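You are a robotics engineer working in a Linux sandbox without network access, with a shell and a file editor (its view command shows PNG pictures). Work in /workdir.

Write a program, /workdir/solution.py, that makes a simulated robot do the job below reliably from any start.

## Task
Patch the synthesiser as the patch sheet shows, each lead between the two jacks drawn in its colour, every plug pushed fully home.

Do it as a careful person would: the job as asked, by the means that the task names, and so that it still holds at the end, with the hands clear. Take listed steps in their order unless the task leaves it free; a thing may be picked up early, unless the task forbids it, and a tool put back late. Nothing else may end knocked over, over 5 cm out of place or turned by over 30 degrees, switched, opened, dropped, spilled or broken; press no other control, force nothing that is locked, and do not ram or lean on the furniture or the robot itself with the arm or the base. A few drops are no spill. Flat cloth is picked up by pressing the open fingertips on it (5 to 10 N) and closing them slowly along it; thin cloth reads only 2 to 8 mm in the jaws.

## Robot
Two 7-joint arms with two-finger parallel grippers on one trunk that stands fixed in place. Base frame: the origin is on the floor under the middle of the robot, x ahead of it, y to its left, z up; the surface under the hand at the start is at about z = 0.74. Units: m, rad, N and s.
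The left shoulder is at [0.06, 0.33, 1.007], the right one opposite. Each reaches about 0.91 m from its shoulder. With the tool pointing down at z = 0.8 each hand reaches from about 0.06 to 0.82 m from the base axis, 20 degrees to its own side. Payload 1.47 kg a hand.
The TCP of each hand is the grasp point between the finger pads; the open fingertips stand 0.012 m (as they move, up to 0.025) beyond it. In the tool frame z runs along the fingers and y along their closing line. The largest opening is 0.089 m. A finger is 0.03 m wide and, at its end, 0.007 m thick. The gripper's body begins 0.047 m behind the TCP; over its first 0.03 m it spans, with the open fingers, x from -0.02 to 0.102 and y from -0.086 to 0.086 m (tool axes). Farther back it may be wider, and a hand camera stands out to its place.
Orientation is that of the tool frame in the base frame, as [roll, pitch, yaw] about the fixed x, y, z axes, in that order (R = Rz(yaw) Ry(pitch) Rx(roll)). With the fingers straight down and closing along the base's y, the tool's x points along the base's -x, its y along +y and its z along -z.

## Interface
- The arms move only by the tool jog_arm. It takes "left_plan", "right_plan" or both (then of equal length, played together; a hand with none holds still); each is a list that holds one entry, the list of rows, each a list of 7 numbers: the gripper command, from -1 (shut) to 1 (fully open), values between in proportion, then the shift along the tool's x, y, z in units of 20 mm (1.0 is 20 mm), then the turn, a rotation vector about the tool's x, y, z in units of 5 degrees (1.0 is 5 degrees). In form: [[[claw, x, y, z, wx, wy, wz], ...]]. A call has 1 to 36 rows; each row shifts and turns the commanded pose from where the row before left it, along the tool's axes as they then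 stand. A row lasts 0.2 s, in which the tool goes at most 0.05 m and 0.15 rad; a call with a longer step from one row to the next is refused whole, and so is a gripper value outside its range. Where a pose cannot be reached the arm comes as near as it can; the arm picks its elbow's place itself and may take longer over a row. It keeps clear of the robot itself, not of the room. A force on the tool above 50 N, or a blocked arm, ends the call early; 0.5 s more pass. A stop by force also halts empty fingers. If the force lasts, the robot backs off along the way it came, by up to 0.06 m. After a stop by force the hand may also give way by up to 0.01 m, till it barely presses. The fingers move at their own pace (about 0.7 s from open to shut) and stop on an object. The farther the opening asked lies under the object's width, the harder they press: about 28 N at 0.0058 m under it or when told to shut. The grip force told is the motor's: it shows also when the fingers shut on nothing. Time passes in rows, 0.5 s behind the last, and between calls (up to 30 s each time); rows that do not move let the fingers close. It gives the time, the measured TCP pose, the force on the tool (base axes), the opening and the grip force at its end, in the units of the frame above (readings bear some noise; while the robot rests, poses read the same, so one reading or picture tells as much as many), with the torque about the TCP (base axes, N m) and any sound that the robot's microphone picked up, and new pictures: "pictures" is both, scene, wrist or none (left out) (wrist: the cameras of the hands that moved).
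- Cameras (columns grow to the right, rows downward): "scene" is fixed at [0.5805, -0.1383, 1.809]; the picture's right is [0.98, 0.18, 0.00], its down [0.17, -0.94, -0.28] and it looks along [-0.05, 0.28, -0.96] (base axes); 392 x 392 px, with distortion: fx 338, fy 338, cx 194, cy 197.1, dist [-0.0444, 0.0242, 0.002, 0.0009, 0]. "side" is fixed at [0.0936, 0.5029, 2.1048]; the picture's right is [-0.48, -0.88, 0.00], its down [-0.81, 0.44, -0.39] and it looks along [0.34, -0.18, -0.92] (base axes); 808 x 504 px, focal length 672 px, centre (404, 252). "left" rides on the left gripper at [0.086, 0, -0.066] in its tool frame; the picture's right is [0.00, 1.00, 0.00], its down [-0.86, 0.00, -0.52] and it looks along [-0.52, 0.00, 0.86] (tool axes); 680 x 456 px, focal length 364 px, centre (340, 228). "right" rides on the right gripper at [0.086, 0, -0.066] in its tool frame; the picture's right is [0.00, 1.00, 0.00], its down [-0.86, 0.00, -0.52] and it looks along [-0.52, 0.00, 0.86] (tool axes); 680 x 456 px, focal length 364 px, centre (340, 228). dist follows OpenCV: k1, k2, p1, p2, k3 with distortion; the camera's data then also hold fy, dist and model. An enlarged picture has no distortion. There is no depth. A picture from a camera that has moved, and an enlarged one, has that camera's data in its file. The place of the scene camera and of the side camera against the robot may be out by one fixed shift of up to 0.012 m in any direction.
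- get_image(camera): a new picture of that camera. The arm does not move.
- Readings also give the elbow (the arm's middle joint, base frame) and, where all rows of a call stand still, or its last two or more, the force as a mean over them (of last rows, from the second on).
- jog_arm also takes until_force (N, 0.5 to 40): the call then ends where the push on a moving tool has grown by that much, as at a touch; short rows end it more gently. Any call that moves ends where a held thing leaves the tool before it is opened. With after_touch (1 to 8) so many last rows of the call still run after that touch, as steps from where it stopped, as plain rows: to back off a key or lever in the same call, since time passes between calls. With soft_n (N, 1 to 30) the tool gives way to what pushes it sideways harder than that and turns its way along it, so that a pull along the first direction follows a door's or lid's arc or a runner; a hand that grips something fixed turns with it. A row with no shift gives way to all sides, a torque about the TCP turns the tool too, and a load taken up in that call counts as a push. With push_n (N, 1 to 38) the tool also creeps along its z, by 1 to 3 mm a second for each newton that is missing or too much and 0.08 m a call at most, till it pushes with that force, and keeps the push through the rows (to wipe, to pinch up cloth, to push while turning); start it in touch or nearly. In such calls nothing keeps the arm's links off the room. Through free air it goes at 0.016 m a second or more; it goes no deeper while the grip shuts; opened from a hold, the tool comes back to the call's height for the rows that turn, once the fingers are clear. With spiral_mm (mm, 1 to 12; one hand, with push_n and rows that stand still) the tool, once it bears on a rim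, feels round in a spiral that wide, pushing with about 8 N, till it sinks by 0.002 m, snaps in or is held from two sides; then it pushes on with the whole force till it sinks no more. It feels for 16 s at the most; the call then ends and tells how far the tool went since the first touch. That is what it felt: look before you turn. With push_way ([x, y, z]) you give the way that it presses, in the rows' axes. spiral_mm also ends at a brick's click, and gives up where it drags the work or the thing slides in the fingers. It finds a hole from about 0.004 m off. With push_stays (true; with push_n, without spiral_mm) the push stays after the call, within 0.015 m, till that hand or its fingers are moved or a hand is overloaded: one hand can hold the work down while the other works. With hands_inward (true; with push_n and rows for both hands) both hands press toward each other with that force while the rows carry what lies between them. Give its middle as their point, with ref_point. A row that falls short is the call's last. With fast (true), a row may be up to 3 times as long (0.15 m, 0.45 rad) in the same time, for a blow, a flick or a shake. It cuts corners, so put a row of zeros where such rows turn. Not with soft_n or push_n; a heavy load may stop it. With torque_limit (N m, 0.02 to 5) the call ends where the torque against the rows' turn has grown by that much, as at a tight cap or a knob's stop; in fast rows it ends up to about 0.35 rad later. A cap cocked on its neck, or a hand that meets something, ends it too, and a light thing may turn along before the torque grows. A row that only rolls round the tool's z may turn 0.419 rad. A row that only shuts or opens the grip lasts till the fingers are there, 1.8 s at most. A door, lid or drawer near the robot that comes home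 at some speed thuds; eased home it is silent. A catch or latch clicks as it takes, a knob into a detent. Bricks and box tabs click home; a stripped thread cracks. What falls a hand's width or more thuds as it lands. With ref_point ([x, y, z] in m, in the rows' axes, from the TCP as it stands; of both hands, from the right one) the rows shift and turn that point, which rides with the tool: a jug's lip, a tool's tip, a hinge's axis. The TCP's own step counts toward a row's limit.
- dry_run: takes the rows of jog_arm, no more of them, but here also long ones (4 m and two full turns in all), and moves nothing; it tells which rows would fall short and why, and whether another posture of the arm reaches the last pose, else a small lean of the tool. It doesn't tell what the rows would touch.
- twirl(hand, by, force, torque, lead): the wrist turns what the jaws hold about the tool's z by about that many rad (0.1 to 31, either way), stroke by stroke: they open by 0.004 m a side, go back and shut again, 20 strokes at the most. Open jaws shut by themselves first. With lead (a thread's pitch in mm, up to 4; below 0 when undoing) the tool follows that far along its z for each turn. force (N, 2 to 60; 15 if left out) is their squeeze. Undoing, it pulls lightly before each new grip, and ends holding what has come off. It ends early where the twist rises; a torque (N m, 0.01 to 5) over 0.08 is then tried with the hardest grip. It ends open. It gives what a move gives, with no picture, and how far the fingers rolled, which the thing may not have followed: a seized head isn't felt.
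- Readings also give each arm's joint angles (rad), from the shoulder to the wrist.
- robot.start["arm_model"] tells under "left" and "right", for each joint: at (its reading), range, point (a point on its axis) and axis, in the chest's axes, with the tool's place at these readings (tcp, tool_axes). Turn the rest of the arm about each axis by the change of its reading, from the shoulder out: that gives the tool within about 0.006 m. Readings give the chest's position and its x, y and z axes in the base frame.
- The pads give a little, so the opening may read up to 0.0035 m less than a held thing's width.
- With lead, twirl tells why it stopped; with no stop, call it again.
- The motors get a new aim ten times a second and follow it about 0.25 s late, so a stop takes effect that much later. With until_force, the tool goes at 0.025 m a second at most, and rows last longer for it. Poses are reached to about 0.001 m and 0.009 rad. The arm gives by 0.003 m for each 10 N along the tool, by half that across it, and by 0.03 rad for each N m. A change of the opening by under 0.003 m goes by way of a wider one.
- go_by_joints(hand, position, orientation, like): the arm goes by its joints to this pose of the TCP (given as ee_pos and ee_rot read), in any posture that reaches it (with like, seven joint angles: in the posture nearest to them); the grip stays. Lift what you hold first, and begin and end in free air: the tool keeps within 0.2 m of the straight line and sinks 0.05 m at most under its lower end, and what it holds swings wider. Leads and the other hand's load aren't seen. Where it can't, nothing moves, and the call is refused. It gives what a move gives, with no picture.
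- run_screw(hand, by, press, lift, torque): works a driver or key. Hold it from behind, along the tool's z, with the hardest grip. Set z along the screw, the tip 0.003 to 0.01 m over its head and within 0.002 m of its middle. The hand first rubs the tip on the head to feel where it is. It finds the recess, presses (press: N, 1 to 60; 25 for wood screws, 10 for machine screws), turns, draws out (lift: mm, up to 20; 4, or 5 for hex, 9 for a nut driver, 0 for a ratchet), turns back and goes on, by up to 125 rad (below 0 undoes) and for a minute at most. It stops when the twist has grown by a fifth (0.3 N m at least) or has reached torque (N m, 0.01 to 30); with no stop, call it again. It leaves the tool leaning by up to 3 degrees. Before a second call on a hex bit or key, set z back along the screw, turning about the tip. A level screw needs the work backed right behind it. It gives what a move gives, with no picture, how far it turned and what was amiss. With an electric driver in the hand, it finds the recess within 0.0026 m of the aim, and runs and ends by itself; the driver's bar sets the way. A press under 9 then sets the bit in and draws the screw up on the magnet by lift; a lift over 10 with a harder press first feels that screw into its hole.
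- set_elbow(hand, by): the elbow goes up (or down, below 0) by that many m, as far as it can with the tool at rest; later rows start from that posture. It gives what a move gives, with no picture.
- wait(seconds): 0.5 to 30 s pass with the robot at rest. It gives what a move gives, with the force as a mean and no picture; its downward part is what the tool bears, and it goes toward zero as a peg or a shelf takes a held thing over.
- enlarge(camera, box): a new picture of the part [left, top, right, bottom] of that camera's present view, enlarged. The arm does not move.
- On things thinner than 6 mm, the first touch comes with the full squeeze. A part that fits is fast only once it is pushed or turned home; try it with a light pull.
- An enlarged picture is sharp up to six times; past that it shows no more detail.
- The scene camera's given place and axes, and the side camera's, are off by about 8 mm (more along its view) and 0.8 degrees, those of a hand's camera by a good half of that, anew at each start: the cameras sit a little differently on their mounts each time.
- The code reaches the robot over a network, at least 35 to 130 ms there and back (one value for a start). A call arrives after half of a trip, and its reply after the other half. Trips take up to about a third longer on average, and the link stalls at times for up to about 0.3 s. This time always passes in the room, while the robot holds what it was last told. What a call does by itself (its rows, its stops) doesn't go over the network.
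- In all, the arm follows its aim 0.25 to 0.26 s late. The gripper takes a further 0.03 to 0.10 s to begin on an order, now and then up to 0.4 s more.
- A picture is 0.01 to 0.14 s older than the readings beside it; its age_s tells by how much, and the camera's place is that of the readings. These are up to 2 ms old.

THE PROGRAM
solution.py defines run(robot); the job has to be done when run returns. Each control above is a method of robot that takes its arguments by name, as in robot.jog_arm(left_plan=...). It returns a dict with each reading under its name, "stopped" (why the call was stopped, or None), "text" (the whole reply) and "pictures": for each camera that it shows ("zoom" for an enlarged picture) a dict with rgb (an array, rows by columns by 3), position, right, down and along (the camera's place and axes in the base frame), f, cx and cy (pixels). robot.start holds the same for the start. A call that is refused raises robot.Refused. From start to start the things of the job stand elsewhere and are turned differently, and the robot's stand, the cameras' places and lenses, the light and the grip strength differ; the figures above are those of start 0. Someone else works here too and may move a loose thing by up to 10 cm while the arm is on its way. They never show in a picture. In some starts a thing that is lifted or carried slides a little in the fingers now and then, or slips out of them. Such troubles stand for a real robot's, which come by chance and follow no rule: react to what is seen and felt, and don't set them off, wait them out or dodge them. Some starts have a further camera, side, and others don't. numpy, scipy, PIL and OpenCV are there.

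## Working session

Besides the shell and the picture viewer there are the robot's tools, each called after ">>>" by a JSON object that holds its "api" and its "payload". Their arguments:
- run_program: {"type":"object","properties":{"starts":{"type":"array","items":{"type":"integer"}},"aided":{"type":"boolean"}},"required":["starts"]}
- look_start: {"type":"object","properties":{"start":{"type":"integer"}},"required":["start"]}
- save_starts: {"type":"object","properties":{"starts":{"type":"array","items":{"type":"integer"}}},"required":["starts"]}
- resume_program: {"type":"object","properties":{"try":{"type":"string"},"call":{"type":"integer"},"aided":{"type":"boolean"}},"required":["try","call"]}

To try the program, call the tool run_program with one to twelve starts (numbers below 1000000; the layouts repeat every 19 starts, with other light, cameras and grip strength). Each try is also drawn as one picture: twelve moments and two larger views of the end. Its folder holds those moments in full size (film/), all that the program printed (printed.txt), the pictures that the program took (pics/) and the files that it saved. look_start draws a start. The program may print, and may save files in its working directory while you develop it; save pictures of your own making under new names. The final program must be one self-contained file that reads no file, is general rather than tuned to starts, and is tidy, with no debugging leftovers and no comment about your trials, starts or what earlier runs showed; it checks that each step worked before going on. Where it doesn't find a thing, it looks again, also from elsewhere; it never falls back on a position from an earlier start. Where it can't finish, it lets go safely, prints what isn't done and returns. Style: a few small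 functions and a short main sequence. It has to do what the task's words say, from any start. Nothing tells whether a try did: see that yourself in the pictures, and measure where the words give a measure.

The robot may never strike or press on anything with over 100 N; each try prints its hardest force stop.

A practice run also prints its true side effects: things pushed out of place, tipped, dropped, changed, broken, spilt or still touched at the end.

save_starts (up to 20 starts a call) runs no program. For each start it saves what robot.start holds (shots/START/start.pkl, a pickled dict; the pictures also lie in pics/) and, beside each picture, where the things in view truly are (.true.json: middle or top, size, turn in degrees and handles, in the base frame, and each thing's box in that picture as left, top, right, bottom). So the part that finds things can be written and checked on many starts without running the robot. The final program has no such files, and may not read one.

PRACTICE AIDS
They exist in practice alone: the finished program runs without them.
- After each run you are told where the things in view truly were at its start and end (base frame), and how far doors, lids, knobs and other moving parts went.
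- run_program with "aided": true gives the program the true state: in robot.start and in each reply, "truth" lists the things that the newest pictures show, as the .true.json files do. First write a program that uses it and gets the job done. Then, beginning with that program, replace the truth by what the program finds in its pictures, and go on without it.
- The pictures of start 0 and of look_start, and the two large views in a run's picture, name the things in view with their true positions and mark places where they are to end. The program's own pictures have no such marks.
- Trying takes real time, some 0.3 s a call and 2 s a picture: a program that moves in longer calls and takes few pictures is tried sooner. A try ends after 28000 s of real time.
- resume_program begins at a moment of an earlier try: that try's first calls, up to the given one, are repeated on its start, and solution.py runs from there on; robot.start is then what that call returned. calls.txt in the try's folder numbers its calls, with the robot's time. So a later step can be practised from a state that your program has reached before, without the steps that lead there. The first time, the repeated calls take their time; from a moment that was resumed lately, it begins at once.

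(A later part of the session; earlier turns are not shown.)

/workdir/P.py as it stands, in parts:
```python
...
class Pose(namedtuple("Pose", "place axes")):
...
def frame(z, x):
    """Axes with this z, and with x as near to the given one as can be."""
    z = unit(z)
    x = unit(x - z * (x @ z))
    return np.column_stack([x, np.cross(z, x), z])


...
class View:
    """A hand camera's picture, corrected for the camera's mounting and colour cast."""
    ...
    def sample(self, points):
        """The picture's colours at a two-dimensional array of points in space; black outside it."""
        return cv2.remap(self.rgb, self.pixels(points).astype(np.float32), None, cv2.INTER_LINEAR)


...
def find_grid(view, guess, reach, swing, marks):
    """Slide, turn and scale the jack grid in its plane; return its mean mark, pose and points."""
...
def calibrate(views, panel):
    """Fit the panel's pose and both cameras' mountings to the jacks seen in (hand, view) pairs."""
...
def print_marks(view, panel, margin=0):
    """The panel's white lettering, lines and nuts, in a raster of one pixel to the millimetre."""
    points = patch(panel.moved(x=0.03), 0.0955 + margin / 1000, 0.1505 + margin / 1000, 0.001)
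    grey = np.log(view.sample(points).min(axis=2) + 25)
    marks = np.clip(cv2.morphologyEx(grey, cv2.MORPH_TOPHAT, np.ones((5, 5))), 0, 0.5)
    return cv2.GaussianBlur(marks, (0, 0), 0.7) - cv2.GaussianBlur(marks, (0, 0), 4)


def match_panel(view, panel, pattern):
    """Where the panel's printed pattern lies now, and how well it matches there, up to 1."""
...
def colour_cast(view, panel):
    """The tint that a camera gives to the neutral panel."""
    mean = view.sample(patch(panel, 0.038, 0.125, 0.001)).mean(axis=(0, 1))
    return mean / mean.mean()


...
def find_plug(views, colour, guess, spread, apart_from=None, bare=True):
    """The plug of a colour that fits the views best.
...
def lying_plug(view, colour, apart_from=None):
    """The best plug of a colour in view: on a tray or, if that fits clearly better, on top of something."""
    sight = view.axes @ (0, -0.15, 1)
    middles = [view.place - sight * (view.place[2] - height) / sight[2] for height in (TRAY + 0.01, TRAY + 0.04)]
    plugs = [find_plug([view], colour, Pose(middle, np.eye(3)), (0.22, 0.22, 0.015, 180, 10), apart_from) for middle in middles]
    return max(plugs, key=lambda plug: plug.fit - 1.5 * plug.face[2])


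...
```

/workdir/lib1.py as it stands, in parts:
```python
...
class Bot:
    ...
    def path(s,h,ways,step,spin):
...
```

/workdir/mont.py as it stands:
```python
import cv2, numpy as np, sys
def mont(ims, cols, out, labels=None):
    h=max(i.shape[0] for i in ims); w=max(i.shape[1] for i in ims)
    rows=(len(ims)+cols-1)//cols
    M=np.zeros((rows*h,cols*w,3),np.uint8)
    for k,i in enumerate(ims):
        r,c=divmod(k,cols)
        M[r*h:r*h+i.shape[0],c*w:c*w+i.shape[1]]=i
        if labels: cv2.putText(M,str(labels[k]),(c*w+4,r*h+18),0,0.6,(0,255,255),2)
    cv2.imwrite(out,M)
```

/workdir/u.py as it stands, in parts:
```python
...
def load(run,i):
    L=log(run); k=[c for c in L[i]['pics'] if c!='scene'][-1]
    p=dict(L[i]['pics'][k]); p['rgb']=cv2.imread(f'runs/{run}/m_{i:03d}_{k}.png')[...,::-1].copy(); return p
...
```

>>> {"api": "run_program", "payload": {"starts": [4016,4026,4024,4021,4025,4013,4014,4018,4022,4027,4009,4012]}}

```text
start 4016: the program ran to its end; ended at 981 s after 458 calls; force stops 0; side effects: none; picture: runs/030_start4016/film.png
truly, at the start (base frame, m): synthesiser cable middle [0.718, -0.1, 0.751]; synthesiser cable plug middle [0.617, -0.083, 0.754], turned -90.0 degrees; synthesiser cable plug middle [0.617, -0.117, 0.754], turned -90.0 degrees; synthesiser cable middle [0.644, 0.553, 0.751]; synthesiser cable plug middle [0.626, 0.452, 0.754], turned -1.0 degrees; synthesiser cable plug middle [0.66, 0.452, 0.754], turned -1.0 degrees; synthesiser cable middle [0.718, -0.238, 0.751]; synthesiser cable plug middle [0.617, -0.221, 0.754], turned -90.0 degrees; synthesiser cable plug middle [0.617, -0.255, 0.754], turned -90.0 degrees; synthesiser cable middle [0.506, 0.554, 0.751]; synthesiser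 cable plug middle [0.488, 0.454, 0.754], turned -1.0 degrees; synthesiser cable plug middle [0.522, 0.454, 0.754], turned -1.0 degrees; synthesiser cable middle [0.713, 0.552, 0.751]; synthesiser cable plug middle [0.695, 0.451, 0.754], turned -1.0 degrees; synthesiser cable plug middle [0.729, 0.451, 0.754], turned -1.0 degrees; synthesiser cable middle [0.718, -0.169, 0.751]
truly, at the end (base frame, m): synthesiser cable middle [0.555, 0.293, 0.893]; synthesiser cable plug middle [0.567, 0.26, 0.795], turned 36.0 degrees; synthesiser cable plug middle [0.529, 0.31, 0.795], turned 120.0 degrees; synthesiser cable middle [0.531, 0.25, 0.829]; synthesiser cable plug middle [0.529, 0.21, 0.795], turned -119.0 degrees; synthesiser cable plug middle [0.491, 0.31, 0.795], turned -60.0 degrees; synthesiser cable middle [0.556, 0.241, 0.89]; synthesiser cable plug middle [0.567, 0.21, 0.795], turned 40.0 degrees; synthesiser cable plug middle [0.529, 0.26, 0.795], turned 117.0 degrees; synthesiser cable middle [0.546, 0.215, 0.887]; synthesiser cable plug middle [0.491, 0.26, 0.795], turned -64.0 degrees; synthesiser cable plug middle [0.567, 0.16, 0.795], turned -124.0 degrees; synthesiser cable middle [0.546, 0.169, 0.886]; synthesiser cable plug middle [0.491, 0.21, 0.795], turned -59.0 degrees; synthesiser cable plug middle [0.567, 0.11, 0.795], turned -128.0 degrees; synthesiser cable middle [0.544, 0.124, 0.889]
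All leads are patched.

start 4026: the program ran to its end; ended at 924 s after 452 calls; force stops 0; side effects: none; picture: runs/030_start4026/film.png
truly, at the start (base frame, m): synthesiser cable middle [0.718, -0.15, 0.751]; synthesiser cable plug middle [0.617, -0.133, 0.754], turned -90.0 degrees; synthesiser cable plug middle [0.617, -0.167, 0.754], turned -90.0 degrees; synthesiser cable middle [0.625, 0.496, 0.751]; synthesiser cable plug middle [0.604, 0.397, 0.754], turned -2.0 degrees; synthesiser cable plug middle [0.638, 0.395, 0.754], turned -2.0 degrees; synthesiser cable middle [0.718, -0.288, 0.751]; synthesiser cable plug middle [0.617, -0.271, 0.754], turned -90.0 degrees; synthesiser cable plug middle [0.617, -0.305, 0.754], turned -90.0 degrees; synthesiser cable middle [0.487, 0.501, 0.751]; synthesiser cable plug middle [0.466, 0.402, 0.754], turned -2.0 degrees; synthesiser cable plug middle [0.5, 0.4, 0.754], turned -2.0 degrees; synthesiser cable middle [0.694, 0.494, 0.751]; synthesiser cable plug middle [0.673, 0.394, 0.754], turned -2.0 degrees; synthesiser cable plug middle [0.707, 0.393, 0.754], turned -2.0 degrees; synthesiser cable middle [0.718, -0.219, 0.751]
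truly, at the end (base frame, m): synthesiser cable middle [0.528, 0.253, 0.892]; synthesiser cable plug middle [0.539, 0.22, 0.795], turned 42.0 degrees; synthesiser cable plug middle [0.497, 0.267, 0.795], turned 122.0 degrees; synthesiser cable middle [0.501, 0.219, 0.888]; synthesiser cable plug middle [0.459, 0.264, 0.795], turned -59.0 degrees; synthesiser cable plug middle [0.505, 0.167, 0.795], turned -120.0 degrees; synthesiser cable middle [0.532, 0.2, 0.889]; synthesiser cable plug middle [0.543, 0.17, 0.795], turned 35.0 degrees; synthesiser cable plug middle [0.501, 0.217, 0.795], turned 131.0 degrees; synthesiser cable middle [0.519, 0.175, 0.887]; synthesiser cable plug middle [0.463, 0.214, 0.795], turned -59.0 degrees; synthesiser cable plug middle [0.547, 0.12, 0.795], turned -121.0 degrees; synthesiser cable middle [0.524, 0.127, 0.887]; synthesiser cable plug middle [0.467, 0.164, 0.795], turned -54.0 degrees; synthesiser cable plug middle [0.551, 0.07, 0.795], turned -124.0 degrees; synthesiser cable middle [0.528, 0.08, 0.888]
All leads are patched.

start 4024: the program ran to its end; ended at 1129 s after 548 calls; force stops 0; side effects: none; picture: runs/030_start4024/film.png
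truly, at the start (base frame, m): synthesiser cable middle [0.718, -0.201, 0.751]; synthesiser cable plug middle [0.617, -0.184, 0.754], turned -90.0 degrees; synthesiser cable plug middle [0.617, -0.217, 0.754], turned -90.0 degrees; synthesiser cable middle [0.58, 0.444, 0.751]; synthesiser cable plug middle [0.557, 0.345, 0.754], turned -4.0 degrees; synthesiser cable plug middle [0.591, 0.342, 0.754], turned -4.0 degrees; synthesiser cable middle [0.718, -0.339, 0.751]; synthesiser cable plug middle [0.617, -0.322, 0.754], turned -90.0 degrees; synthesiser cable plug middle [0.617, -0.355, 0.754], turned -90.0 degrees; synthesiser cable middle [0.443, 0.453, 0.751]; synthesiser cable plug middle [0.419, 0.354, 0.754], turned -4.0 degrees; synthesiser cable plug middle [0.453, 0.351, 0.754], turned -4.0 degrees; synthesiser cable middle [0.649, 0.439, 0.751]; synthesiser cable plug middle [0.626, 0.34, 0.754], turned -4.0 degrees; synthesiser cable plug middle [0.66, 0.338, 0.754], turned -4.0 degrees; synthesiser cable middle [0.718, -0.27, 0.751]
truly, at the end (base frame, m): synthesiser cable middle [0.527, 0.203, 0.894]; synthesiser cable plug middle [0.544, 0.174, 0.795], turned 37.0 degrees; synthesiser cable plug middle [0.5, 0.219, 0.795], turned 133.0 degrees; synthesiser cable middle [0.505, 0.172, 0.889]; synthesiser cable plug middle [0.462, 0.214, 0.795], turned -52.0 degrees; synthesiser cable plug middle [0.512, 0.119, 0.795], turned -124.0 degrees; synthesiser cable middle [0.501, 0.142, 0.831]; synthesiser cable plug middle [0.55, 0.124, 0.795], turned 6.0 degrees; synthesiser cable plug middle [0.506, 0.169, 0.795], turned 132.0 degrees; synthesiser cable middle [0.527, 0.125, 0.888]; synthesiser cable plug middle [0.468, 0.165, 0.795], turned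 -59.0 degrees; synthesiser cable plug middle [0.556, 0.074, 0.795], turned -106.0 degrees; synthesiser cable middle [0.531, 0.077, 0.864]; synthesiser cable plug middle [0.474, 0.115, 0.795], turned -54.0 degrees; synthesiser cable plug middle [0.562, 0.025, 0.795], turned -120.0 degrees; synthesiser cable middle [0.518, 0.037, 0.833]
All leads are patched.

start 4021: the program ran to its end; ended at 1006 s after 499 calls; force stops 0; side effects: none; picture: runs/030_start4021/film.png
truly, at the start (base frame, m): synthesiser cable middle [0.768, -0.201, 0.751]; synthesiser cable plug middle [0.667, -0.184, 0.754], turned -90.0 degrees; synthesiser cable plug middle [0.667, -0.217, 0.754], turned -90.0 degrees; synthesiser cable middle [0.642, 0.446, 0.751]; synthesiser cable plug middle [0.627, 0.346, 0.754], turned 1.0 degrees; synthesiser cable plug middle [0.661, 0.346, 0.754], turned 1.0 degrees; synthesiser cable middle [0.768, -0.339, 0.751]; synthesiser cable plug middle [0.667, -0.322, 0.754], turned -90.0 degrees; synthesiser cable plug middle [0.667, -0.355, 0.754], turned -90.0 degrees; synthesiser cable middle [0.504, 0.444, 0.751]; synthesiser cable plug middle [0.489, 0.343, 0.754], turned 1.0 degrees; synthesiser cable plug middle [0.523, 0.344, 0.754], turned 1.0 degrees; synthesiser cable middle [0.711, 0.447, 0.751]; synthesiser cable plug middle [0.696, 0.347, 0.754], turned 1.0 degrees; synthesiser cable plug middle [0.73, 0.347, 0.754], turned 1.0 degrees; synthesiser cable middle [0.768, -0.27, 0.751]
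truly, at the end (base frame, m): synthesiser cable middle [0.579, 0.194, 0.894]; synthesiser cable plug middle [0.595, 0.166, 0.795], turned 39.0 degrees; synthesiser cable plug middle [0.554, 0.213, 0.795], turned 127.0 degrees; synthesiser cable middle [0.557, 0.166, 0.889]; synthesiser cable plug middle [0.516, 0.211, 0.795], turned -57.0 degrees; synthesiser cable plug middle [0.561, 0.114, 0.795], turned -123.0 degrees; synthesiser cable middle [0.551, 0.138, 0.831]; synthesiser cable plug middle [0.599, 0.116, 0.795], turned 10.0 degrees; synthesiser cable plug middle [0.557, 0.164, 0.795], turned 121.0 degrees; synthesiser cable middle [0.575, 0.118, 0.888]; synthesiser cable plug middle [0.519, 0.161, 0.795], turned -53.0 degrees; synthesiser cable plug middle [0.602, 0.066, 0.795], turned -116.0 degrees; synthesiser cable middle [0.578, 0.072, 0.887]; synthesiser cable plug middle [0.523, 0.111, 0.795], turned -61.0 degrees; synthesiser cable plug middle [0.605, 0.016, 0.795], turned -117.0 degrees; synthesiser cable middle [0.58, 0.024, 0.889]
All leads are patched.

start 4025: the program ran to its end; ended at 952 s after 449 calls; force stops 0; side effects: none; picture: runs/030_start4025/film.png
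truly, at the start (base frame, m): synthesiser cable middle [0.818, -0.201, 0.751]; synthesiser cable plug middle [0.717, -0.184, 0.754], turned -90.0 degrees; synthesiser cable plug middle [0.717, -0.217, 0.754], turned -90.0 degrees; synthesiser cable middle [0.704, 0.453, 0.751]; synthesiser cable plug middle [0.69, 0.352, 0.754], turned 2.0 degrees; synthesiser cable plug middle [0.724, 0.353, 0.754], turned 2.0 degrees; synthesiser cable middle [0.818, -0.339, 0.751]; synthesiser cable plug middle [0.717, -0.322, 0.754], turned -90.0 degrees; synthesiser cable plug middle [0.717, -0.355, 0.754], turned -90.0 degrees; synthesiser cable middle [0.566, 0.449, 0.751]; synthesiser cable plug middle [0.552, 0.348, 0.754], turned 2.0 degrees; synthesiser cable plug middle [0.586, 0.349, 0.754], turned 2.0 degrees; synthesiser cable middle [0.773, 0.455, 0.751]; synthesiser cable plug middle [0.759, 0.354, 0.754], turned 2.0 degrees; synthesiser cable plug middle [0.793, 0.355, 0.754], turned 2.0 degrees; synthesiser cable middle [0.818, -0.27, 0.751]
truly, at the end (base frame, m): synthesiser cable middle [0.647, 0.216, 0.89]; synthesiser cable plug middle [0.656, 0.177, 0.795], turned 35.0 degrees; synthesiser cable plug middle [0.614, 0.224, 0.795], turned 125.0 degrees; synthesiser cable middle [0.622, 0.177, 0.887]; synthesiser cable plug middle [0.576, 0.221, 0.795], turned -55.0 degrees; synthesiser cable plug middle [0.622, 0.124, 0.795], turned -122.0 degrees; synthesiser cable middle [0.637, 0.169, 0.865]; synthesiser cable plug middle [0.66, 0.127, 0.795], turned 18.0 degrees; synthesiser cable plug middle [0.618, 0.174, 0.795], turned 115.0 degrees; synthesiser cable middle [0.639, 0.134, 0.886]; synthesiser cable plug middle [0.58, 0.171, 0.795], turned -61.0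 degrees; synthesiser cable plug middle [0.664, 0.077, 0.795], turned -118.0 degrees; synthesiser cable middle [0.643, 0.085, 0.885]; synthesiser cable plug middle [0.584, 0.121, 0.795], turned -62.0 degrees; synthesiser cable plug middle [0.668, 0.027, 0.795], turned -119.0 degrees; synthesiser cable middle [0.646, 0.044, 0.887]
All leads are patched.

start 4013: the program ran to its end; ended at 918 s after 452 calls; force stops 0; side effects: none; picture: runs/030_start4013/film.png
truly, at the start (base frame, m): synthesiser cable middle [0.718, -0.15, 0.751]; synthesiser cable plug middle [0.617, -0.133, 0.754], turned -90.0 degrees; synthesiser cable plug middle [0.617, -0.167, 0.754], turned -90.0 degrees; synthesiser cable middle [0.59, 0.503, 0.751]; synthesiser cable plug middle [0.571, 0.403, 0.754], turned -1.0 degrees; synthesiser cable plug middle [0.605, 0.402, 0.754], turned -1.0 degrees; synthesiser cable middle [0.718, -0.288, 0.751]; synthesiser cable plug middle [0.617, -0.271, 0.754], turned -90.0 degrees; synthesiser cable plug middle [0.617, -0.305, 0.754], turned -90.0 degrees; synthesiser cable middle [0.452, 0.505, 0.751]; synthesiser cable plug middle [0.433, 0.404, 0.754], turned -1.0 degrees; synthesiser cable plug middle [0.467, 0.404, 0.754], turned -1.0 degrees; synthesiser cable middle [0.659, 0.502, 0.751]; synthesiser cable plug middle [0.64, 0.402, 0.754], turned -1.0 degrees; synthesiser cable plug middle [0.674, 0.401, 0.754], turned -1.0 degrees; synthesiser cable middle [0.718, -0.219, 0.751]
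truly, at the end (base frame, m): synthesiser cable middle [0.566, 0.245, 0.889]; synthesiser cable plug middle [0.567, 0.21, 0.795], turned 36.0 degrees; synthesiser cable plug middle [0.529, 0.26, 0.795], turned 122.0 degrees; synthesiser cable middle [0.531, 0.213, 0.888]; synthesiser cable plug middle [0.491, 0.26, 0.795], turned -60.0 degrees; synthesiser cable plug middle [0.529, 0.16, 0.795], turned -124.0 degrees; synthesiser cable middle [0.559, 0.201, 0.878]; synthesiser cable plug middle [0.567, 0.16, 0.795], turned 30.0 degrees; synthesiser cable plug middle [0.529, 0.21, 0.795], turned 128.0 degrees; synthesiser cable middle [0.545, 0.165, 0.887]; synthesiser cable plug middle [0.491, 0.21, 0.795], turned -63.0 degrees; synthesiser cable plug middle [0.567, 0.11, 0.795], turned -122.0 degrees; synthesiser cable middle [0.545, 0.117, 0.887]; synthesiser cable plug middle [0.491, 0.16, 0.795], turned -62.0 degrees; synthesiser cable plug middle [0.567, 0.06, 0.795], turned -125.0 degrees; synthesiser cable middle [0.544, 0.078, 0.892]
All leads are patched.

start 4014: the program ran to its end; ended at 967 s after 460 calls; force stops 0; side effects: none; picture: runs/030_start4014/film.png
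truly, at the start (base frame, m): synthesiser cable middle [0.718, -0.151, 0.751]; synthesiser cable plug middle [0.617, -0.134, 0.754], turned -90.0 degrees; synthesiser cable plug middle [0.617, -0.167, 0.754], turned -90.0 degrees; synthesiser cable middle [0.601, 0.494, 0.751]; synthesiser cable plug middle [0.584, 0.393, 0.754], turned 0.0 degrees; synthesiser cable plug middle [0.618, 0.393, 0.754], turned 0.0 degrees; synthesiser cable middle [0.718, -0.289, 0.751]; synthesiser cable plug middle [0.617, -0.272, 0.754], turned -90.0 degrees; synthesiser cable plug middle [0.617, -0.305, 0.754], turned -90.0 degrees; synthesiser cable middle [0.463, 0.494, 0.751]; synthesiser cable plug middle [0.446, 0.394, 0.754], turned 0.0 degrees; synthesiser cable plug middle [0.48, 0.394, 0.754], turned 0.0 degrees; synthesiser cable middle [0.67, 0.493, 0.751]; synthesiser cable plug middle [0.653, 0.393, 0.754], turned 0.0 degrees; synthesiser cable plug middle [0.687, 0.393, 0.754], turned 0.0 degrees; synthesiser cable middle [0.718, -0.22, 0.751]
truly, at the end (base frame, m): synthesiser cable middle [0.557, 0.258, 0.893]; synthesiser cable plug middle [0.568, 0.226, 0.795], turned 41.0 degrees; synthesiser cable plug middle [0.53, 0.276, 0.795], turned 115.0 degrees; synthesiser cable middle [0.533, 0.229, 0.888]; synthesiser cable plug middle [0.492, 0.276, 0.795], turned -62.0 degrees; synthesiser cable plug middle [0.53, 0.176, 0.795], turned -125.0 degrees; synthesiser cable middle [0.552, 0.199, 0.884]; synthesiser cable plug middle [0.568, 0.176, 0.795], turned 31.0 degrees; synthesiser cable plug middle [0.53, 0.226, 0.795], turned 128.0 degrees; synthesiser cable middle [0.546, 0.184, 0.887]; synthesiser cable plug middle [0.492, 0.226, 0.795], turned -64.0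 degrees; synthesiser cable plug middle [0.568, 0.126, 0.795], turned -124.0 degrees; synthesiser cable middle [0.543, 0.132, 0.888]; synthesiser cable plug middle [0.492, 0.176, 0.795], turned -57.0 degrees; synthesiser cable plug middle [0.568, 0.076, 0.795], turned -126.0 degrees; synthesiser cable middle [0.547, 0.089, 0.888]
Pushed home but not made out in the last look: a plug of green.
All leads are patched.

start 4018: the program ran to its end; ended at 951 s after 456 calls; force stops 0; side effects: none; picture: runs/030_start4018/film.png
truly, at the start (base frame, m): synthesiser cable middle [0.768, -0.151, 0.751]; synthesiser cable plug middle [0.667, -0.134, 0.754], turned -90.0 degrees; synthesiser cable plug middle [0.667, -0.167, 0.754], turned -90.0 degrees; synthesiser cable middle [0.669, 0.505, 0.751]; synthesiser cable plug middle [0.65, 0.405, 0.754], turned -1.0 degrees; synthesiser cable plug middle [0.684, 0.404, 0.754], turned -1.0 degrees; synthesiser cable middle [0.768, -0.289, 0.751]; synthesiser cable plug middle [0.667, -0.272, 0.754], turned -90.0 degrees; synthesiser cable plug middle [0.667, -0.305, 0.754], turned -90.0 degrees; synthesiser cable middle [0.531, 0.508, 0.751]; synthesiser cable plug middle [0.512, 0.407, 0.754], turned -1.0 degrees; synthesiser cable plug middle [0.546, 0.407, 0.754], turned -1.0 degrees; synthesiser cable middle [0.738, 0.504, 0.751]; synthesiser cable plug middle [0.719, 0.404, 0.754], turned -1.0 degrees; synthesiser cable plug middle [0.753, 0.403, 0.754], turned -1.0 degrees; synthesiser cable middle [0.768, -0.22, 0.751]
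truly, at the end (base frame, m): synthesiser cable middle [0.611, 0.249, 0.893]; synthesiser cable plug middle [0.621, 0.216, 0.795], turned 37.0 degrees; synthesiser cable plug middle [0.584, 0.267, 0.795], turned 115.0 degrees; synthesiser cable middle [0.584, 0.219, 0.888]; synthesiser cable plug middle [0.546, 0.268, 0.795], turned -65.0 degrees; synthesiser cable plug middle [0.581, 0.167, 0.795], turned -128.0 degrees; synthesiser cable middle [0.609, 0.196, 0.891]; synthesiser cable plug middle [0.619, 0.166, 0.795], turned 32.0 degrees; synthesiser cable plug middle [0.583, 0.217, 0.795], turned 123.0 degrees; synthesiser cable middle [0.597, 0.171, 0.887]; synthesiser cable plug middle [0.545, 0.218, 0.795], turned -55.0 degrees; synthesiser cable plug middle [0.618, 0.116, 0.795], turned -130.0 degrees; synthesiser cable middle [0.594, 0.124, 0.888]; synthesiser cable plug middle [0.543, 0.168, 0.795], turned -61.0 degrees; synthesiser cable plug middle [0.617, 0.066, 0.795], turned -129.0 degrees; synthesiser cable middle [0.592, 0.085, 0.892]
All leads are patched.

start 4022: the program ran to its end; ended at 1689 s after 800 calls; force stops 0; side effects: none; picture: runs/030_start4022/film.png
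truly, at the start (base frame, m): synthesiser cable middle [0.718, -0.15, 0.751]; synthesiser cable plug middle [0.617, -0.133, 0.754], turned -90.0 degrees; synthesiser cable plug middle [0.617, -0.167, 0.754], turned -90.0 degrees; synthesiser cable middle [0.581, 0.504, 0.751]; synthesiser cable plug middle [0.566, 0.403, 0.754], turned 1.0 degrees; synthesiser cable plug middle [0.6, 0.404, 0.754], turned 1.0 degrees; synthesiser cable middle [0.718, -0.288, 0.751]; synthesiser cable plug middle [0.617, -0.271, 0.754], turned -90.0 degrees; synthesiser cable plug middle [0.617, -0.305, 0.754], turned -90.0 degrees; synthesiser cable middle [0.443, 0.501, 0.751]; synthesiser cable plug middle [0.428, 0.401, 0.754], turned 1.0 degrees; synthesiser cable plug middle [0.462, 0.401, 0.754], turned 1.0 degrees; synthesiser cable middle [0.65, 0.505, 0.751]; synthesiser cable plug middle [0.635, 0.404, 0.754], turned 1.0 degrees; synthesiser cable plug middle [0.669, 0.405, 0.754], turned 1.0 degrees; synthesiser cable middle [0.718, -0.219, 0.751]
truly, at the end (base frame, m): synthesiser cable middle [0.531, 0.254, 0.894]; synthesiser cable plug middle [0.545, 0.224, 0.795], turned 40.0 degrees; synthesiser cable plug middle [0.506, 0.273, 0.795], turned 116.0 degrees; synthesiser cable middle [0.518, 0.215, 0.873]; synthesiser cable plug middle [0.468, 0.273, 0.795], turned -62.0 degrees; synthesiser cable plug middle [0.508, 0.173, 0.795], turned -123.0 degrees; synthesiser cable middle [0.537, 0.195, 0.88]; synthesiser cable plug middle [0.546, 0.174, 0.795], turned 33.0 degrees; synthesiser cable plug middle [0.507, 0.223, 0.795], turned 127.0 degrees; synthesiser cable middle [0.535, 0.182, 0.882]; synthesiser cable plug middle [0.469, 0.223, 0.795], turned -58.0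 degrees; synthesiser cable plug middle [0.547, 0.124, 0.795], turned -124.0 degrees; synthesiser cable middle [0.539, 0.142, 0.86]; synthesiser cable plug middle [0.47, 0.173, 0.795], turned -60.0 degrees; synthesiser cable plug middle [0.548, 0.074, 0.795], turned -122.0 degrees; synthesiser cable middle [0.54, 0.118, 0.867]
The orange lead is put aside: it was no longer where it had been seen; its plug was not gripped.
Not patched: orange.

start 4027: the program ran to its end; ended at 944 s after 452 calls; force stops 0; side effects: none; picture: runs/030_start4027/film.png
truly, at the start (base frame, m): synthesiser cable middle [0.718, -0.15, 0.751]; synthesiser cable plug middle [0.617, -0.133, 0.754], turned -90.0 degrees; synthesiser cable plug middle [0.617, -0.167, 0.754], turned -90.0 degrees; synthesiser cable middle [0.607, 0.499, 0.751]; synthesiser cable plug middle [0.591, 0.398, 0.754], turned 1.0 degrees; synthesiser cable plug middle [0.625, 0.399, 0.754], turned 1.0 degrees; synthesiser cable middle [0.718, -0.288, 0.751]; synthesiser cable plug middle [0.617, -0.271, 0.754], turned -90.0 degrees; synthesiser cable plug middle [0.617, -0.305, 0.754], turned -90.0 degrees; synthesiser cable middle [0.469, 0.498, 0.751]; synthesiser cable plug middle [0.453, 0.397, 0.754], turned 1.0 degrees; synthesiser cable plug middle [0.487, 0.397, 0.754], turned 1.0 degrees; synthesiser cable middle [0.676, 0.5, 0.751]; synthesiser cable plug middle [0.66, 0.399, 0.754], turned 1.0 degrees; synthesiser cable plug middle [0.694, 0.399, 0.754], turned 1.0 degrees; synthesiser cable middle [0.718, -0.219, 0.751]
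truly, at the end (base frame, m): synthesiser cable middle [0.523, 0.261, 0.892]; synthesiser cable plug middle [0.54, 0.226, 0.795], turned 48.0 degrees; synthesiser cable plug middle [0.495, 0.27, 0.795], turned 115.0 degrees; synthesiser cable middle [0.502, 0.224, 0.888]; synthesiser cable plug middle [0.457, 0.264, 0.795], turned -59.0 degrees; synthesiser cable plug middle [0.509, 0.171, 0.795], turned -117.0 degrees; synthesiser cable middle [0.526, 0.198, 0.885]; synthesiser cable plug middle [0.547, 0.176, 0.795], turned 37.0 degrees; synthesiser cable plug middle [0.502, 0.22, 0.795], turned 138.0 degrees; synthesiser cable middle [0.521, 0.182, 0.887]; synthesiser cable plug middle [0.464, 0.215, 0.795], turned -50.0 degrees; synthesiser cable plug middle [0.554, 0.127, 0.795], turned -119.0 degrees; synthesiser cable middle [0.53, 0.131, 0.887]; synthesiser cable plug middle [0.472, 0.165, 0.795], turned -56.0 degrees; synthesiser cable plug middle [0.561, 0.077, 0.795], turned -116.0 degrees; synthesiser cable middle [0.536, 0.084, 0.889]
All leads are patched.

start 4009: the program ran to its end; ended at 973 s after 461 calls; force stops 0; side effects: none; picture: runs/030_start4009/film.png
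truly, at the start (base frame, m): synthesiser cable middle [0.718, -0.103, 0.751]; synthesiser cable plug middle [0.617, -0.086, 0.754], turned -90.0 degrees; synthesiser cable plug middle [0.618, -0.12, 0.754], turned -90.0 degrees; synthesiser cable middle [0.6, 0.552, 0.751]; synthesiser cable plug middle [0.584, 0.451, 0.754], turned 0.0 degrees; synthesiser cable plug middle [0.618, 0.451, 0.754], turned 0.0 degrees; synthesiser cable middle [0.719, -0.241, 0.751]; synthesiser cable plug middle [0.618, -0.224, 0.754], turned -90.0 degrees; synthesiser cable plug middle [0.619, -0.258, 0.754], turned -90.0 degrees; synthesiser cable middle [0.462, 0.55, 0.751]; synthesiser cable plug middle [0.446, 0.45, 0.754], turned 0.0 degrees; synthesiser cable plug middle [0.48, 0.45, 0.754], turned 0.0 degrees; synthesiser cable middle [0.669, 0.552, 0.751]; synthesiser cable plug middle [0.653, 0.451, 0.754], turned 0.0 degrees; synthesiser cable plug middle [0.687, 0.452, 0.754], turned 0.0 degrees; synthesiser cable middle [0.719, -0.172, 0.751]
truly, at the end (base frame, m): synthesiser cable middle [0.551, 0.317, 0.894]; synthesiser cable plug middle [0.562, 0.286, 0.795], turned 32.0 degrees; synthesiser cable plug middle [0.528, 0.339, 0.795], turned 116.0 degrees; synthesiser cable middle [0.524, 0.291, 0.888]; synthesiser cable plug middle [0.49, 0.342, 0.795], turned -66.0 degrees; synthesiser cable plug middle [0.52, 0.239, 0.795], turned -132.0 degrees; synthesiser cable middle [0.549, 0.266, 0.892]; synthesiser cable plug middle [0.557, 0.236, 0.795], turned 31.0 degrees; synthesiser cable plug middle [0.524, 0.289, 0.795], turned 116.0 degrees; synthesiser cable middle [0.534, 0.241, 0.887]; synthesiser cable plug middle [0.486, 0.292, 0.795], turned -67.0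 degrees; synthesiser cable plug middle [0.553, 0.186, 0.795], turned -131.0 degrees; synthesiser cable middle [0.533, 0.195, 0.887]; synthesiser cable plug middle [0.482, 0.242, 0.795], turned -62.0 degrees; synthesiser cable plug middle [0.549, 0.136, 0.795], turned -135.0 degrees; synthesiser cable middle [0.518, 0.175, 0.878]
All leads are patched.

start 4012: the program ran to its end; ended at 1935 s after 888 calls; force stops 0; side effects: none; picture: runs/030_start4012/film.png
truly, at the start (base frame, m): synthesiser cable middle [0.818, -0.151, 0.751]; synthesiser cable plug middle [0.717, -0.134, 0.754], turned -90.0 degrees; synthesiser cable plug middle [0.717, -0.167, 0.754], turned -90.0 degrees; synthesiser cable middle [0.685, 0.496, 0.751]; synthesiser cable plug middle [0.669, 0.395, 0.754], turned 1.0 degrees; synthesiser cable plug middle [0.703, 0.395, 0.754], turned 1.0 degrees; synthesiser cable middle [0.818, -0.289, 0.751]; synthesiser cable plug middle [0.717, -0.272, 0.754], turned -90.0 degrees; synthesiser cable plug middle [0.717, -0.305, 0.754], turned -90.0 degrees; synthesiser cable middle [0.547, 0.494, 0.751]; synthesiser cable plug middle [0.531, 0.393, 0.754], turned 1.0 degrees; synthesiser cable plug middle [0.565, 0.394, 0.754], turned 1.0 degrees; synthesiser cable middle [0.754, 0.496, 0.751]; synthesiser cable plug middle [0.738, 0.396, 0.754], turned 1.0 degrees; synthesiser cable plug middle [0.772, 0.396, 0.754], turned 1.0 degrees; synthesiser cable middle [0.818, -0.22, 0.751]
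truly, at the end (base frame, m): synthesiser cable middle [0.683, 0.315, 0.871]; synthesiser cable plug middle [0.676, 0.25, 0.795], turned 31.0 degrees; synthesiser cable plug middle [0.639, 0.301, 0.795], turned 117.0 degrees; synthesiser cable middle [0.685, 0.496, 0.751]; synthesiser cable plug middle [0.669, 0.395, 0.754], turned 1.0 degrees; synthesiser cable plug middle [0.703, 0.395, 0.755], turned 1.0 degrees; synthesiser cable middle [0.658, 0.23, 0.895]; synthesiser cable plug middle [0.676, 0.2, 0.795], turned 26.0 degrees; synthesiser cable plug middle [0.638, 0.251, 0.795], turned 126.0 degrees; synthesiser cable middle [0.661, 0.2, 0.829]; synthesiser cable plug middle [0.675, 0.15, 0.795], turned -122.0 degrees; synthesiser cable plug middle [0.6, 0.251, 0.795], turned -59.0 degrees; synthesiser cable middle [0.655, 0.159, 0.886]; synthesiser cable plug middle [0.6, 0.201, 0.795], turned -65.0 degrees; synthesiser cable plug middle [0.674, 0.1, 0.795], turned -125.0 degrees; synthesiser cable middle [0.653, 0.112, 0.888]
The purple lead is put aside: it was no longer where it had been seen.
The purple lead is put aside: it was no longer where it had been seen.
The purple lead is put aside: it was no longer where it had been seen.
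Not patched: purple.
```

```bash
cd /workdir && ls runs/030_start4012/pics | wc -l; ls runs/030_start4012/pics | grep png | head -50 | tr '\n' ' '; head -c 1200 runs/030_start4012/calls.txt; cat runs/030_start4012/pics/$(ls runs/030_start4012/pics | grep json | sed -n 20p); cat u.py
```

```text
382
000_left.png 000_right.png 000_scene.png 000_side.png 006_left.png 008_left.png 010_left.png 013_left.png 017_right.png 019_right.png 021_right.png 024_right.png 026_left.png 027_right.png 033_right.png 036_right.png 047_left.png 055_right.png 057_right.png 062_left.png 064_left.png 074_left.png 081_left.png 084_left.png 095_right.png 098_right.png 111_left.png 117_right.png 120_right.png 124_left.png 126_left.png 135_left.png 142_left.png 144_left.png 154_left.png 161_right.png 167_left.png 170_left.png 177_left.png 183_right.png 190_left.png 192_left.png 202_left.png 209_right.png 215_left.png 218_left.png 226_left.png 233_right.png 239_left.png 242_left.png 1 1.2 s jog_arm
2 2.6 s jog_arm
3 4.6 s go_by_joints
4 11.6 s go_by_joints
5 11.8 s get_image
6 13.8 s jog_arm
7 14.0 s get_image
8 15.8 s jog_arm
9 15.9 s get_image
10 18.2 s jog_arm
11 18.3 s get_image
12 22.0 s go_by_joints
13 26.2 s jog_arm
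14 26.3 s get_image
15 28.9 s jog_arm
16 29.1 s get_image
17 30.9 s jog_arm
18 31.1 s get_image
19 34.3 s jog_arm
20 34.4 s get_image
21 37.2 s jog_arm
22 37.3 s get_image
23 37.4 s get_image
24 38.5 s jog_arm
25 43.8 s go_by_joints
26 45.0 s go_by_joints
27 46.5 s jog_arm
28 46.6 s get_image
29 50.6 s jog_arm
30 50.8 s get_image
31 53.6 s jog_arm
32 55.8 s jog_arm
33 56.7 s jog_arm
34 57.7 s jog_arm
35 60.1 s jog_arm
36 65.0 s jog_arm
37 67.5 s go_by_joints
38 68.5 s jog_arm
39 68.7 s get_image
40 71.1 s jog_arm
41 72.3 s jog_arm
42 73.4 s jog_arm
43 74.4 s jog_arm
44 76.5 s jog_arm
45 76.6 s get_image
46 78.2 s jog_arm
47 78.3 s get_image
48 79.8 s jog_arm
49 81.2 s jog_arm
50 85.2 s jog_arm
51 85.3 s get_image
52 88.2 s jog_arm
53 88.3 s get_image
54 90.0 s jog_arm
55 94.6 s jog_arm
56 95.7 s jog_arm
57 105.7 s jog_arm
58 111.4 s go_by_joints
59 112.6 s jog_arm
60 112.8 s get_image
61 115.0 s jog_arm
62 116.2 s jog_arm
63 117.4 s jog_arm
{"position": [0.5658, 0.3388, 1.0927], "right": [0.824, 0.5665, 0.0025], "down": [0.487, -0.7107, 0.5076], "along": [0.2894, -0.417, -0.8616], "f": 363.8, "cx": 340.0, "cy": 228.0, "age_s": 0.022}import pickle,cv2,numpy as np,glob,time
from mont import mont
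np.set_printoptions(precision=4,suppress=True,linewidth=200)
_L={}
def log(run):
    if run not in _L: _L[run]=pickle.load(open(f'runs/{run}/log.pkl','rb'))
    return _L[run]
def load(run,i):
    L=log(run); k=[c for c in L[i]['pics'] if c!='scene'][-1]
    p=dict(L[i]['pics'][k]); p['rgb']=cv2.imread(f'runs/{run}/m_{i:03d}_{k}.png')[...,::-1].copy(); return p
def tplugs(tr): return np.array([t['centre'] for t in tr if 'plug' in t['name']])
def draw(im,v,pl,col=(0,255,0)):
    s=np.cross(pl.way,pl.face-v.place); s/=np.linalg.norm(s)
    q=v.pixels(np.array([pl.face+s*.0065,pl.face-pl.way*.028+s*.0065,pl.face-pl.way*.028-s*.0065,pl.face-s*.0065,pl.face,pl.face+pl.way*.03,pl.face]))
    cv2.polylines(im,[np.round(q*8).astype(np.int32)],True,col,1,cv2.LINE_AA,3)
```

```bash
cd /workdir && cat >> u.py <<'EOF'

import json
def pic(run,name):
    f=glob.glob(f'runs/{run}/pics/{int(name):03d}_*.png')[0]; p=json.load(open(f[:-3]+'json'))
    p={k:np.array(v) if isinstance(v,list) else v for k,v in p.items()}; p['rgb']=cv2.imread(f)[...,::-1].copy(); p['hand']=f.split('_')[-1][:-4]; return p
def pics(run):
    out=[]
    for f in sorted(glob.glob(f'runs/{run}/pics/*.json'),key=lambda f:int(f.split('/')[-1].split('_')[0])):
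        n,h=f.split('/')[-1][:-5].split('_')[:2]
        if int(n): j=json.load(open(f)); out.append((int(n),h,np.array(j['position']),np.array(j['along'])))
    return out
EOF
cat > shp.py <<'EOF'
# shp.py NNN cols s:i ... (pictures of a clean run)
import sys
from u import *
ims=[pic(f"{sys.argv[1]}_start{a.split(':')[0]}",a.split(':')[1])['rgb'][...,::-1].copy() for a in sys.argv[3:]]
c=int(sys.argv[2])
if c>2: ims=[cv2.resize(i,None,fx=2/c,fy=2/c,interpolation=cv2.INTER_AREA) for i in ims]
mont(ims,c,'v/a.png',sys.argv[3:])
EOF
python3 - <<'EOF'
from u import *
print([(n,h[0],np.round(p,2).tolist()) for n,h,p,a in pics('030_start4012')[30:42]])
P=pics('030_start4022'); print(len(P)); print([(n,h[0],np.round(p,2).tolist()) for n,h,p,a in P[78:110]])
EOF
```

```text
[(154, 'l', [0.65, 0.28, 1.0]), (161, 'r', [0.59, -0.19, 1.0]), (167, 'l', [0.47, 0.06, 1.1]), (170, 'l', [0.64, 0.28, 0.93]), (177, 'l', [0.65, 0.28, 1.0]), (183, 'r', [0.59, -0.19, 1.0]), (190, 'l', [0.47, 0.06, 1.1]), (192, 'l', [0.67, 0.28, 0.94]), (202, 'l', [0.65, 0.28, 1.0]), (209, 'r', [0.59, -0.19, 1.0]), (215, 'l', [0.47, 0.06, 1.1]), (218, 'l', [0.64, 0.29, 0.94])]
165
[(399, 'l', [0.53, -0.12, 1.34]), (405, 'r', [0.54, -0.28, 0.85]), (407, 'r', [0.54, -0.23, 0.86]), (411, 'l', [0.44, 0.18, 1.09]), (413, 'l', [0.44, 0.19, 0.94]), (421, 'l', [0.38, -0.05, 1.11]), (427, 'l', [0.48, -0.05, 1.03]), (429, 'l', [0.48, -0.05, 0.93]), (437, 'l', [0.56, 0.29, 1.0]), (439, 'l', [0.49, 0.33, 0.89]), (446, 'l', [0.58, -0.04, 1.3]), (447, 'r', [0.58, -0.27, 1.35]), (455, 'l', [0.53, -0.12, 1.34]), (462, 'r', [0.54, -0.28, 0.85]), (464, 'r', [0.55, -0.24, 0.86]), (468, 'l', [0.44, 0.13, 1.09]), (470, 'l', [0.44, 0.13, 0.94]), (481, 'l', [0.38, -0.1, 1.11]), (487, 'l', [0.52, -0.05, 1.03]), (489, 'l', [0.52, -0.05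, 0.94]), (496, 'l', [0.42, 0.1, 1.1]), (499, 'l', [0.62, 0.22, 1.1]), (502, 'l', [0.5, 0.29, 1.1]), (506, 'l', [0.63, 0.05, 1.1]), (510, 'r', [0.52, -0.11, 1.04]), (513, 'r', [0.3, 0.12, 1.04]), (516, 'r', [0.41, 0.19, 1.09]), (521, 'l', [0.47, 0.19, 1.1]), (523, 'l', [0.47, 0.19, 0.96]), (536, 'l', [0.48, -0.0, 1.1]), (538, 'l', [0.48, -0.0, 0.96]), (561, 'r', [0.54, -0.28, 0.85])]
```

```bash
cd /workdir && python3 shp.py 030 2 4012:154 4012:170 4012:192 4012:167; python3 - <<'EOF'
from u import *
P=pics('030_start4022'); print([(n,h[0],np.round(p,2).tolist()) for n,h,p,a in P[108:135]])
EOF
```

```text
[(538, 'l', [0.48, -0.0, 0.96]), (561, 'r', [0.54, -0.28, 0.85]), (563, 'r', [0.57, -0.24, 0.85]), (567, 'l', [0.47, 0.19, 1.09]), (569, 'l', [0.46, 0.2, 0.94]), (579, 'l', [0.42, -0.05, 1.11]), (585, 'l', [0.45, 0.01, 1.03]), (587, 'l', [0.45, 0.01, 0.94]), (595, 'l', [0.41, 0.1, 1.1]), (598, 'l', [0.61, 0.22, 1.1]), (601, 'l', [0.49, 0.3, 1.1]), (604, 'l', [0.62, 0.06, 1.1]), (608, 'r', [0.51, -0.1, 1.04]), (611, 'r', [0.29, 0.13, 1.04]), (614, 'r', [0.39, 0.2, 1.09]), (619, 'l', [0.43, 0.15, 1.1]), (622, 'l', [0.43, 0.15, 0.95]), (631, 'l', [0.49, -0.04, 1.1]), (633, 'l', [0.49, -0.04, 0.96]), (641, 'l', [0.56, 0.3, 1.0]), (647, 'r', [0.5, -0.18, 1.0]), (654, 'l', [0.37, 0.08, 1.1]), (657, 'l', [0.41, 0.17, 0.89]), (663, 'l', [0.56, 0.3, 1.0]), (669, 'r', [0.5, -0.18, 1.0]), (675, 'l', [0.37, 0.08, 1.1]), (679, 'l', [0.55, 0.23, 0.93])]
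```

View /workdir/v/a.png

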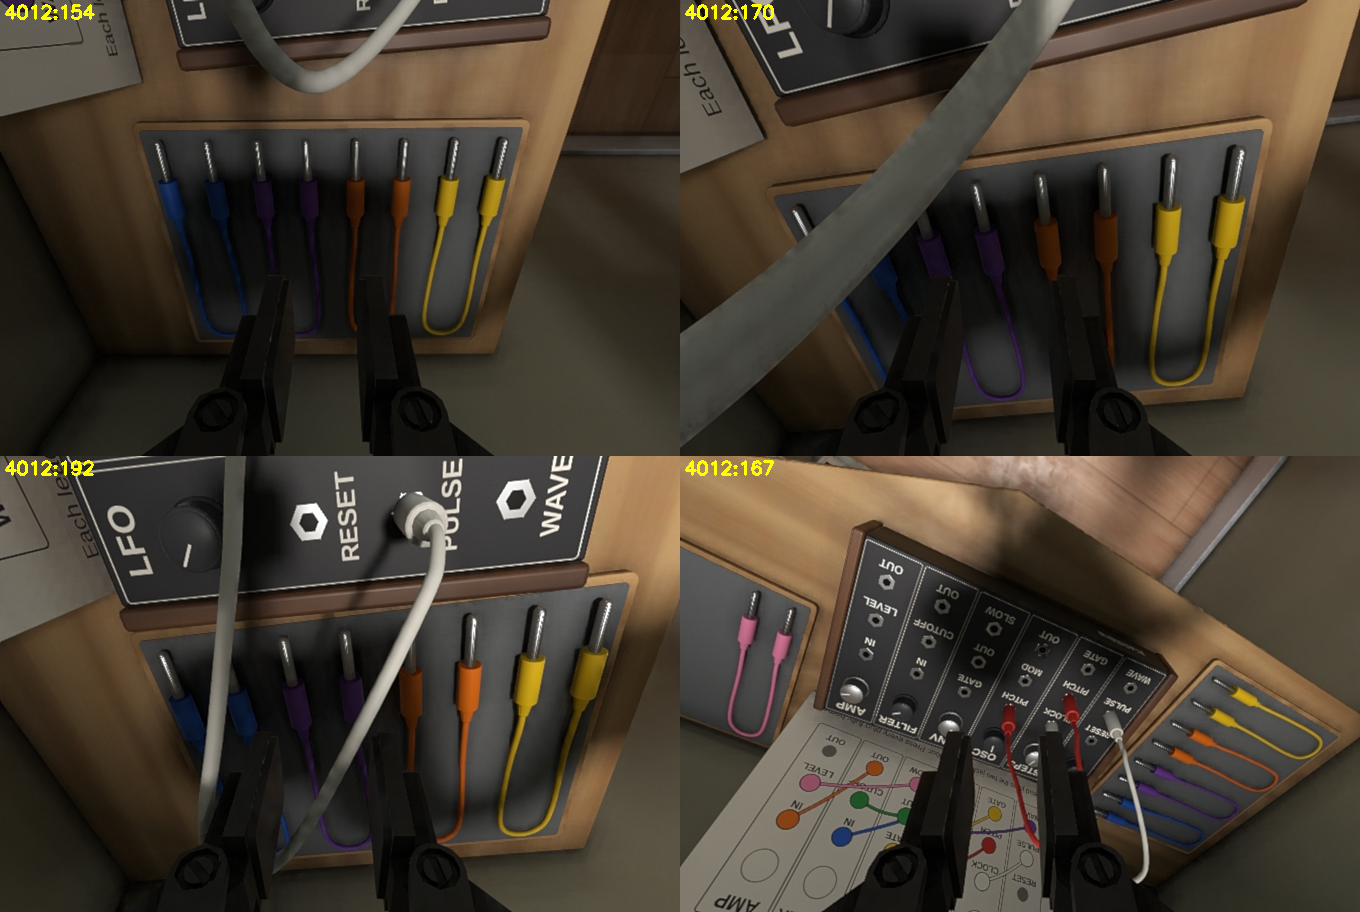

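```bash
cd /workdir && cat > rp.py <<'EOF'
from u import *
import P,os
def setup(run):
    f=f'runs/{run}/cal.pkl'
    if not os.path.exists(f):
        L=pics(run); p=pic(run,L[0][0])
        fit,panel,_=P.find_grid(P.View(p),P.Pose(np.array([.57,.16,P.PANEL]),np.eye(3)),.14,20,P.nut_marks)
        views=[(h,P.View(pic(run,n))) for n,h,_,_ in L[1:7]]
        panel,mount=P.calibrate(views,panel); pattern=np.mean([P.print_marks(v,panel) for _,v in views],axis=0)
        cast={h:P.colour_cast(v,panel) for h,v in views}
        pickle.dump((tuple(panel),mount,pattern,cast),open(f,'wb'))
    panel,mount,pattern,cast=pickle.load(open(f,'rb'))
    def view(n):
        p=pic(run,n); return P.View(p,mount[p['hand']],cast[p['hand']])
    return P.Pose(*panel),pattern,view
def ps(p): return f"{p.fit:.2f} {np.round(p.face,3)} {np.round(p.way,2)}"
if __name__=='__main__':
    panel,pattern,view=setup('030_start4012'); print(panel.place)
    for n in (126,144,154,167,170,177,190,192,215):
        pn,l=P.match_panel(view(n),panel,pattern); print(n,np.round((pn.place-panel.place)*1000,1),round(l,2))
    for n in (26,154,167,177,190):
        v=view(n); a=P.lying_plug(v,'purple'); print(n,ps(a),'|',ps(P.lying_plug(v,'purple',a)))
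    for n in (26,154,170,192,218):
        v=view(n); print(n,v.sample(np.array([[[.669,.405,.76],[.703,.405,.76],[.686,.405,.748],[.652,.405,.748]]])).round())
    for m,n in ((167,170),(190,192),(154,170),(154,218)):
        v=view(m); a=P.lying_plug(v,'purple'); 
        for g in (a,P.lying_plug(v,'purple',a)): print(m,n,ps(P.find_plug([v,view(n)],'purple',P.Pose(g.face,P.frame(P.UP,g.way)),(0.018,0.015,0.025,15,15))))
EOF
python3 rp.py; python3 shp.py 030 2 4022:470 4022:489 4022:496 4022:499 4022:523 4022:538
```

```text
[0.6231 0.142  0.7897]
126 [-0.6  0.2  0. ] 0.57
144 [-0.1  0.7  0. ] 0.73
154 [-0.5  0.6  0. ] 0.37
167 [-0.7 -0.7  0. ] 0.83
170 [0.3 0.1 0. ] 0.27
177 [-0.7  0.5  0. ] 0.34
190 [-0.6 -0.5  0. ] 0.82
192 [13.3 35.   0. ] 0.59
215 [14.3 33.6  0. ] 0.82
26 0.45 [0.705 0.395 0.745] [ 0.01 -1.   -0.08] | 0.33 [0.67  0.396 0.744] [ 0.03 -1.   -0.05]
154 0.40 [0.705 0.395 0.747] [ 0.04 -0.98 -0.17] | 0.33 [0.67  0.395 0.746] [ 0.02 -0.99 -0.11]
167 0.73 [0.647 0.351 0.792] [-0.13 -0.98  0.15] | 0.63 [0.677 0.351 0.793] [-0.12 -0.98  0.14]
177 0.41 [0.705 0.393 0.748] [ 0.01 -1.   -0.03] | 0.41 [0.67  0.394 0.747] [ 0.02 -1.   -0.06]
190 0.73 [0.649 0.354 0.789] [-0.14 -0.98  0.16] | 0.61 [0.676 0.35  0.795] [-0.11 -0.99  0.1 ]
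26 [[[23. 13. 31.]
  [24. 14. 34.]
  [ 8.  9.  8.]
  [12. 11. 10.]]]
154 [[[23. 12. 33.]
  [22. 12. 32.]
  [ 6.  6.  6.]
  [10.  9.  7.]]]
170 [[[24. 13. 35.]
  [23. 13. 33.]
  [ 9.  8.  9.]
  [13. 11.  9.]]]
192 [[[ 28.  14.  38.]
  [ 27.  14.  37.]
  [ 11.  11.  12.]
  [189. 185. 181.]]]
218 [[[24. 13. 32.]
  [69. 70. 66.]
  [ 9. 10. 10.]
  [14. 13. 12.]]]
167 170 0.41 [0.657 0.365 0.779] [-0.11 -0.98  0.18]
167 170 0.36 [0.687 0.365 0.777] [-0.11 -0.99  0.11]
190 192 0.43 [0.66  0.37  0.774] [-0.08 -0.98  0.17]
190 192 0.35 [0.666 0.336 0.809] [-0.04 -1.   -0.02]
154 170 0.39 [0.703 0.39  0.754] [ 0.01 -1.    0.04]
154 170 0.46 [0.67  0.392 0.752] [ 0.01 -1.   -0.02]
154 218 0.39 [0.705 0.394 0.749] [ 0.04 -0.99 -0.15]
154 218 0.43 [0.67  0.392 0.752] [ 0.01 -1.   -0.08]
```

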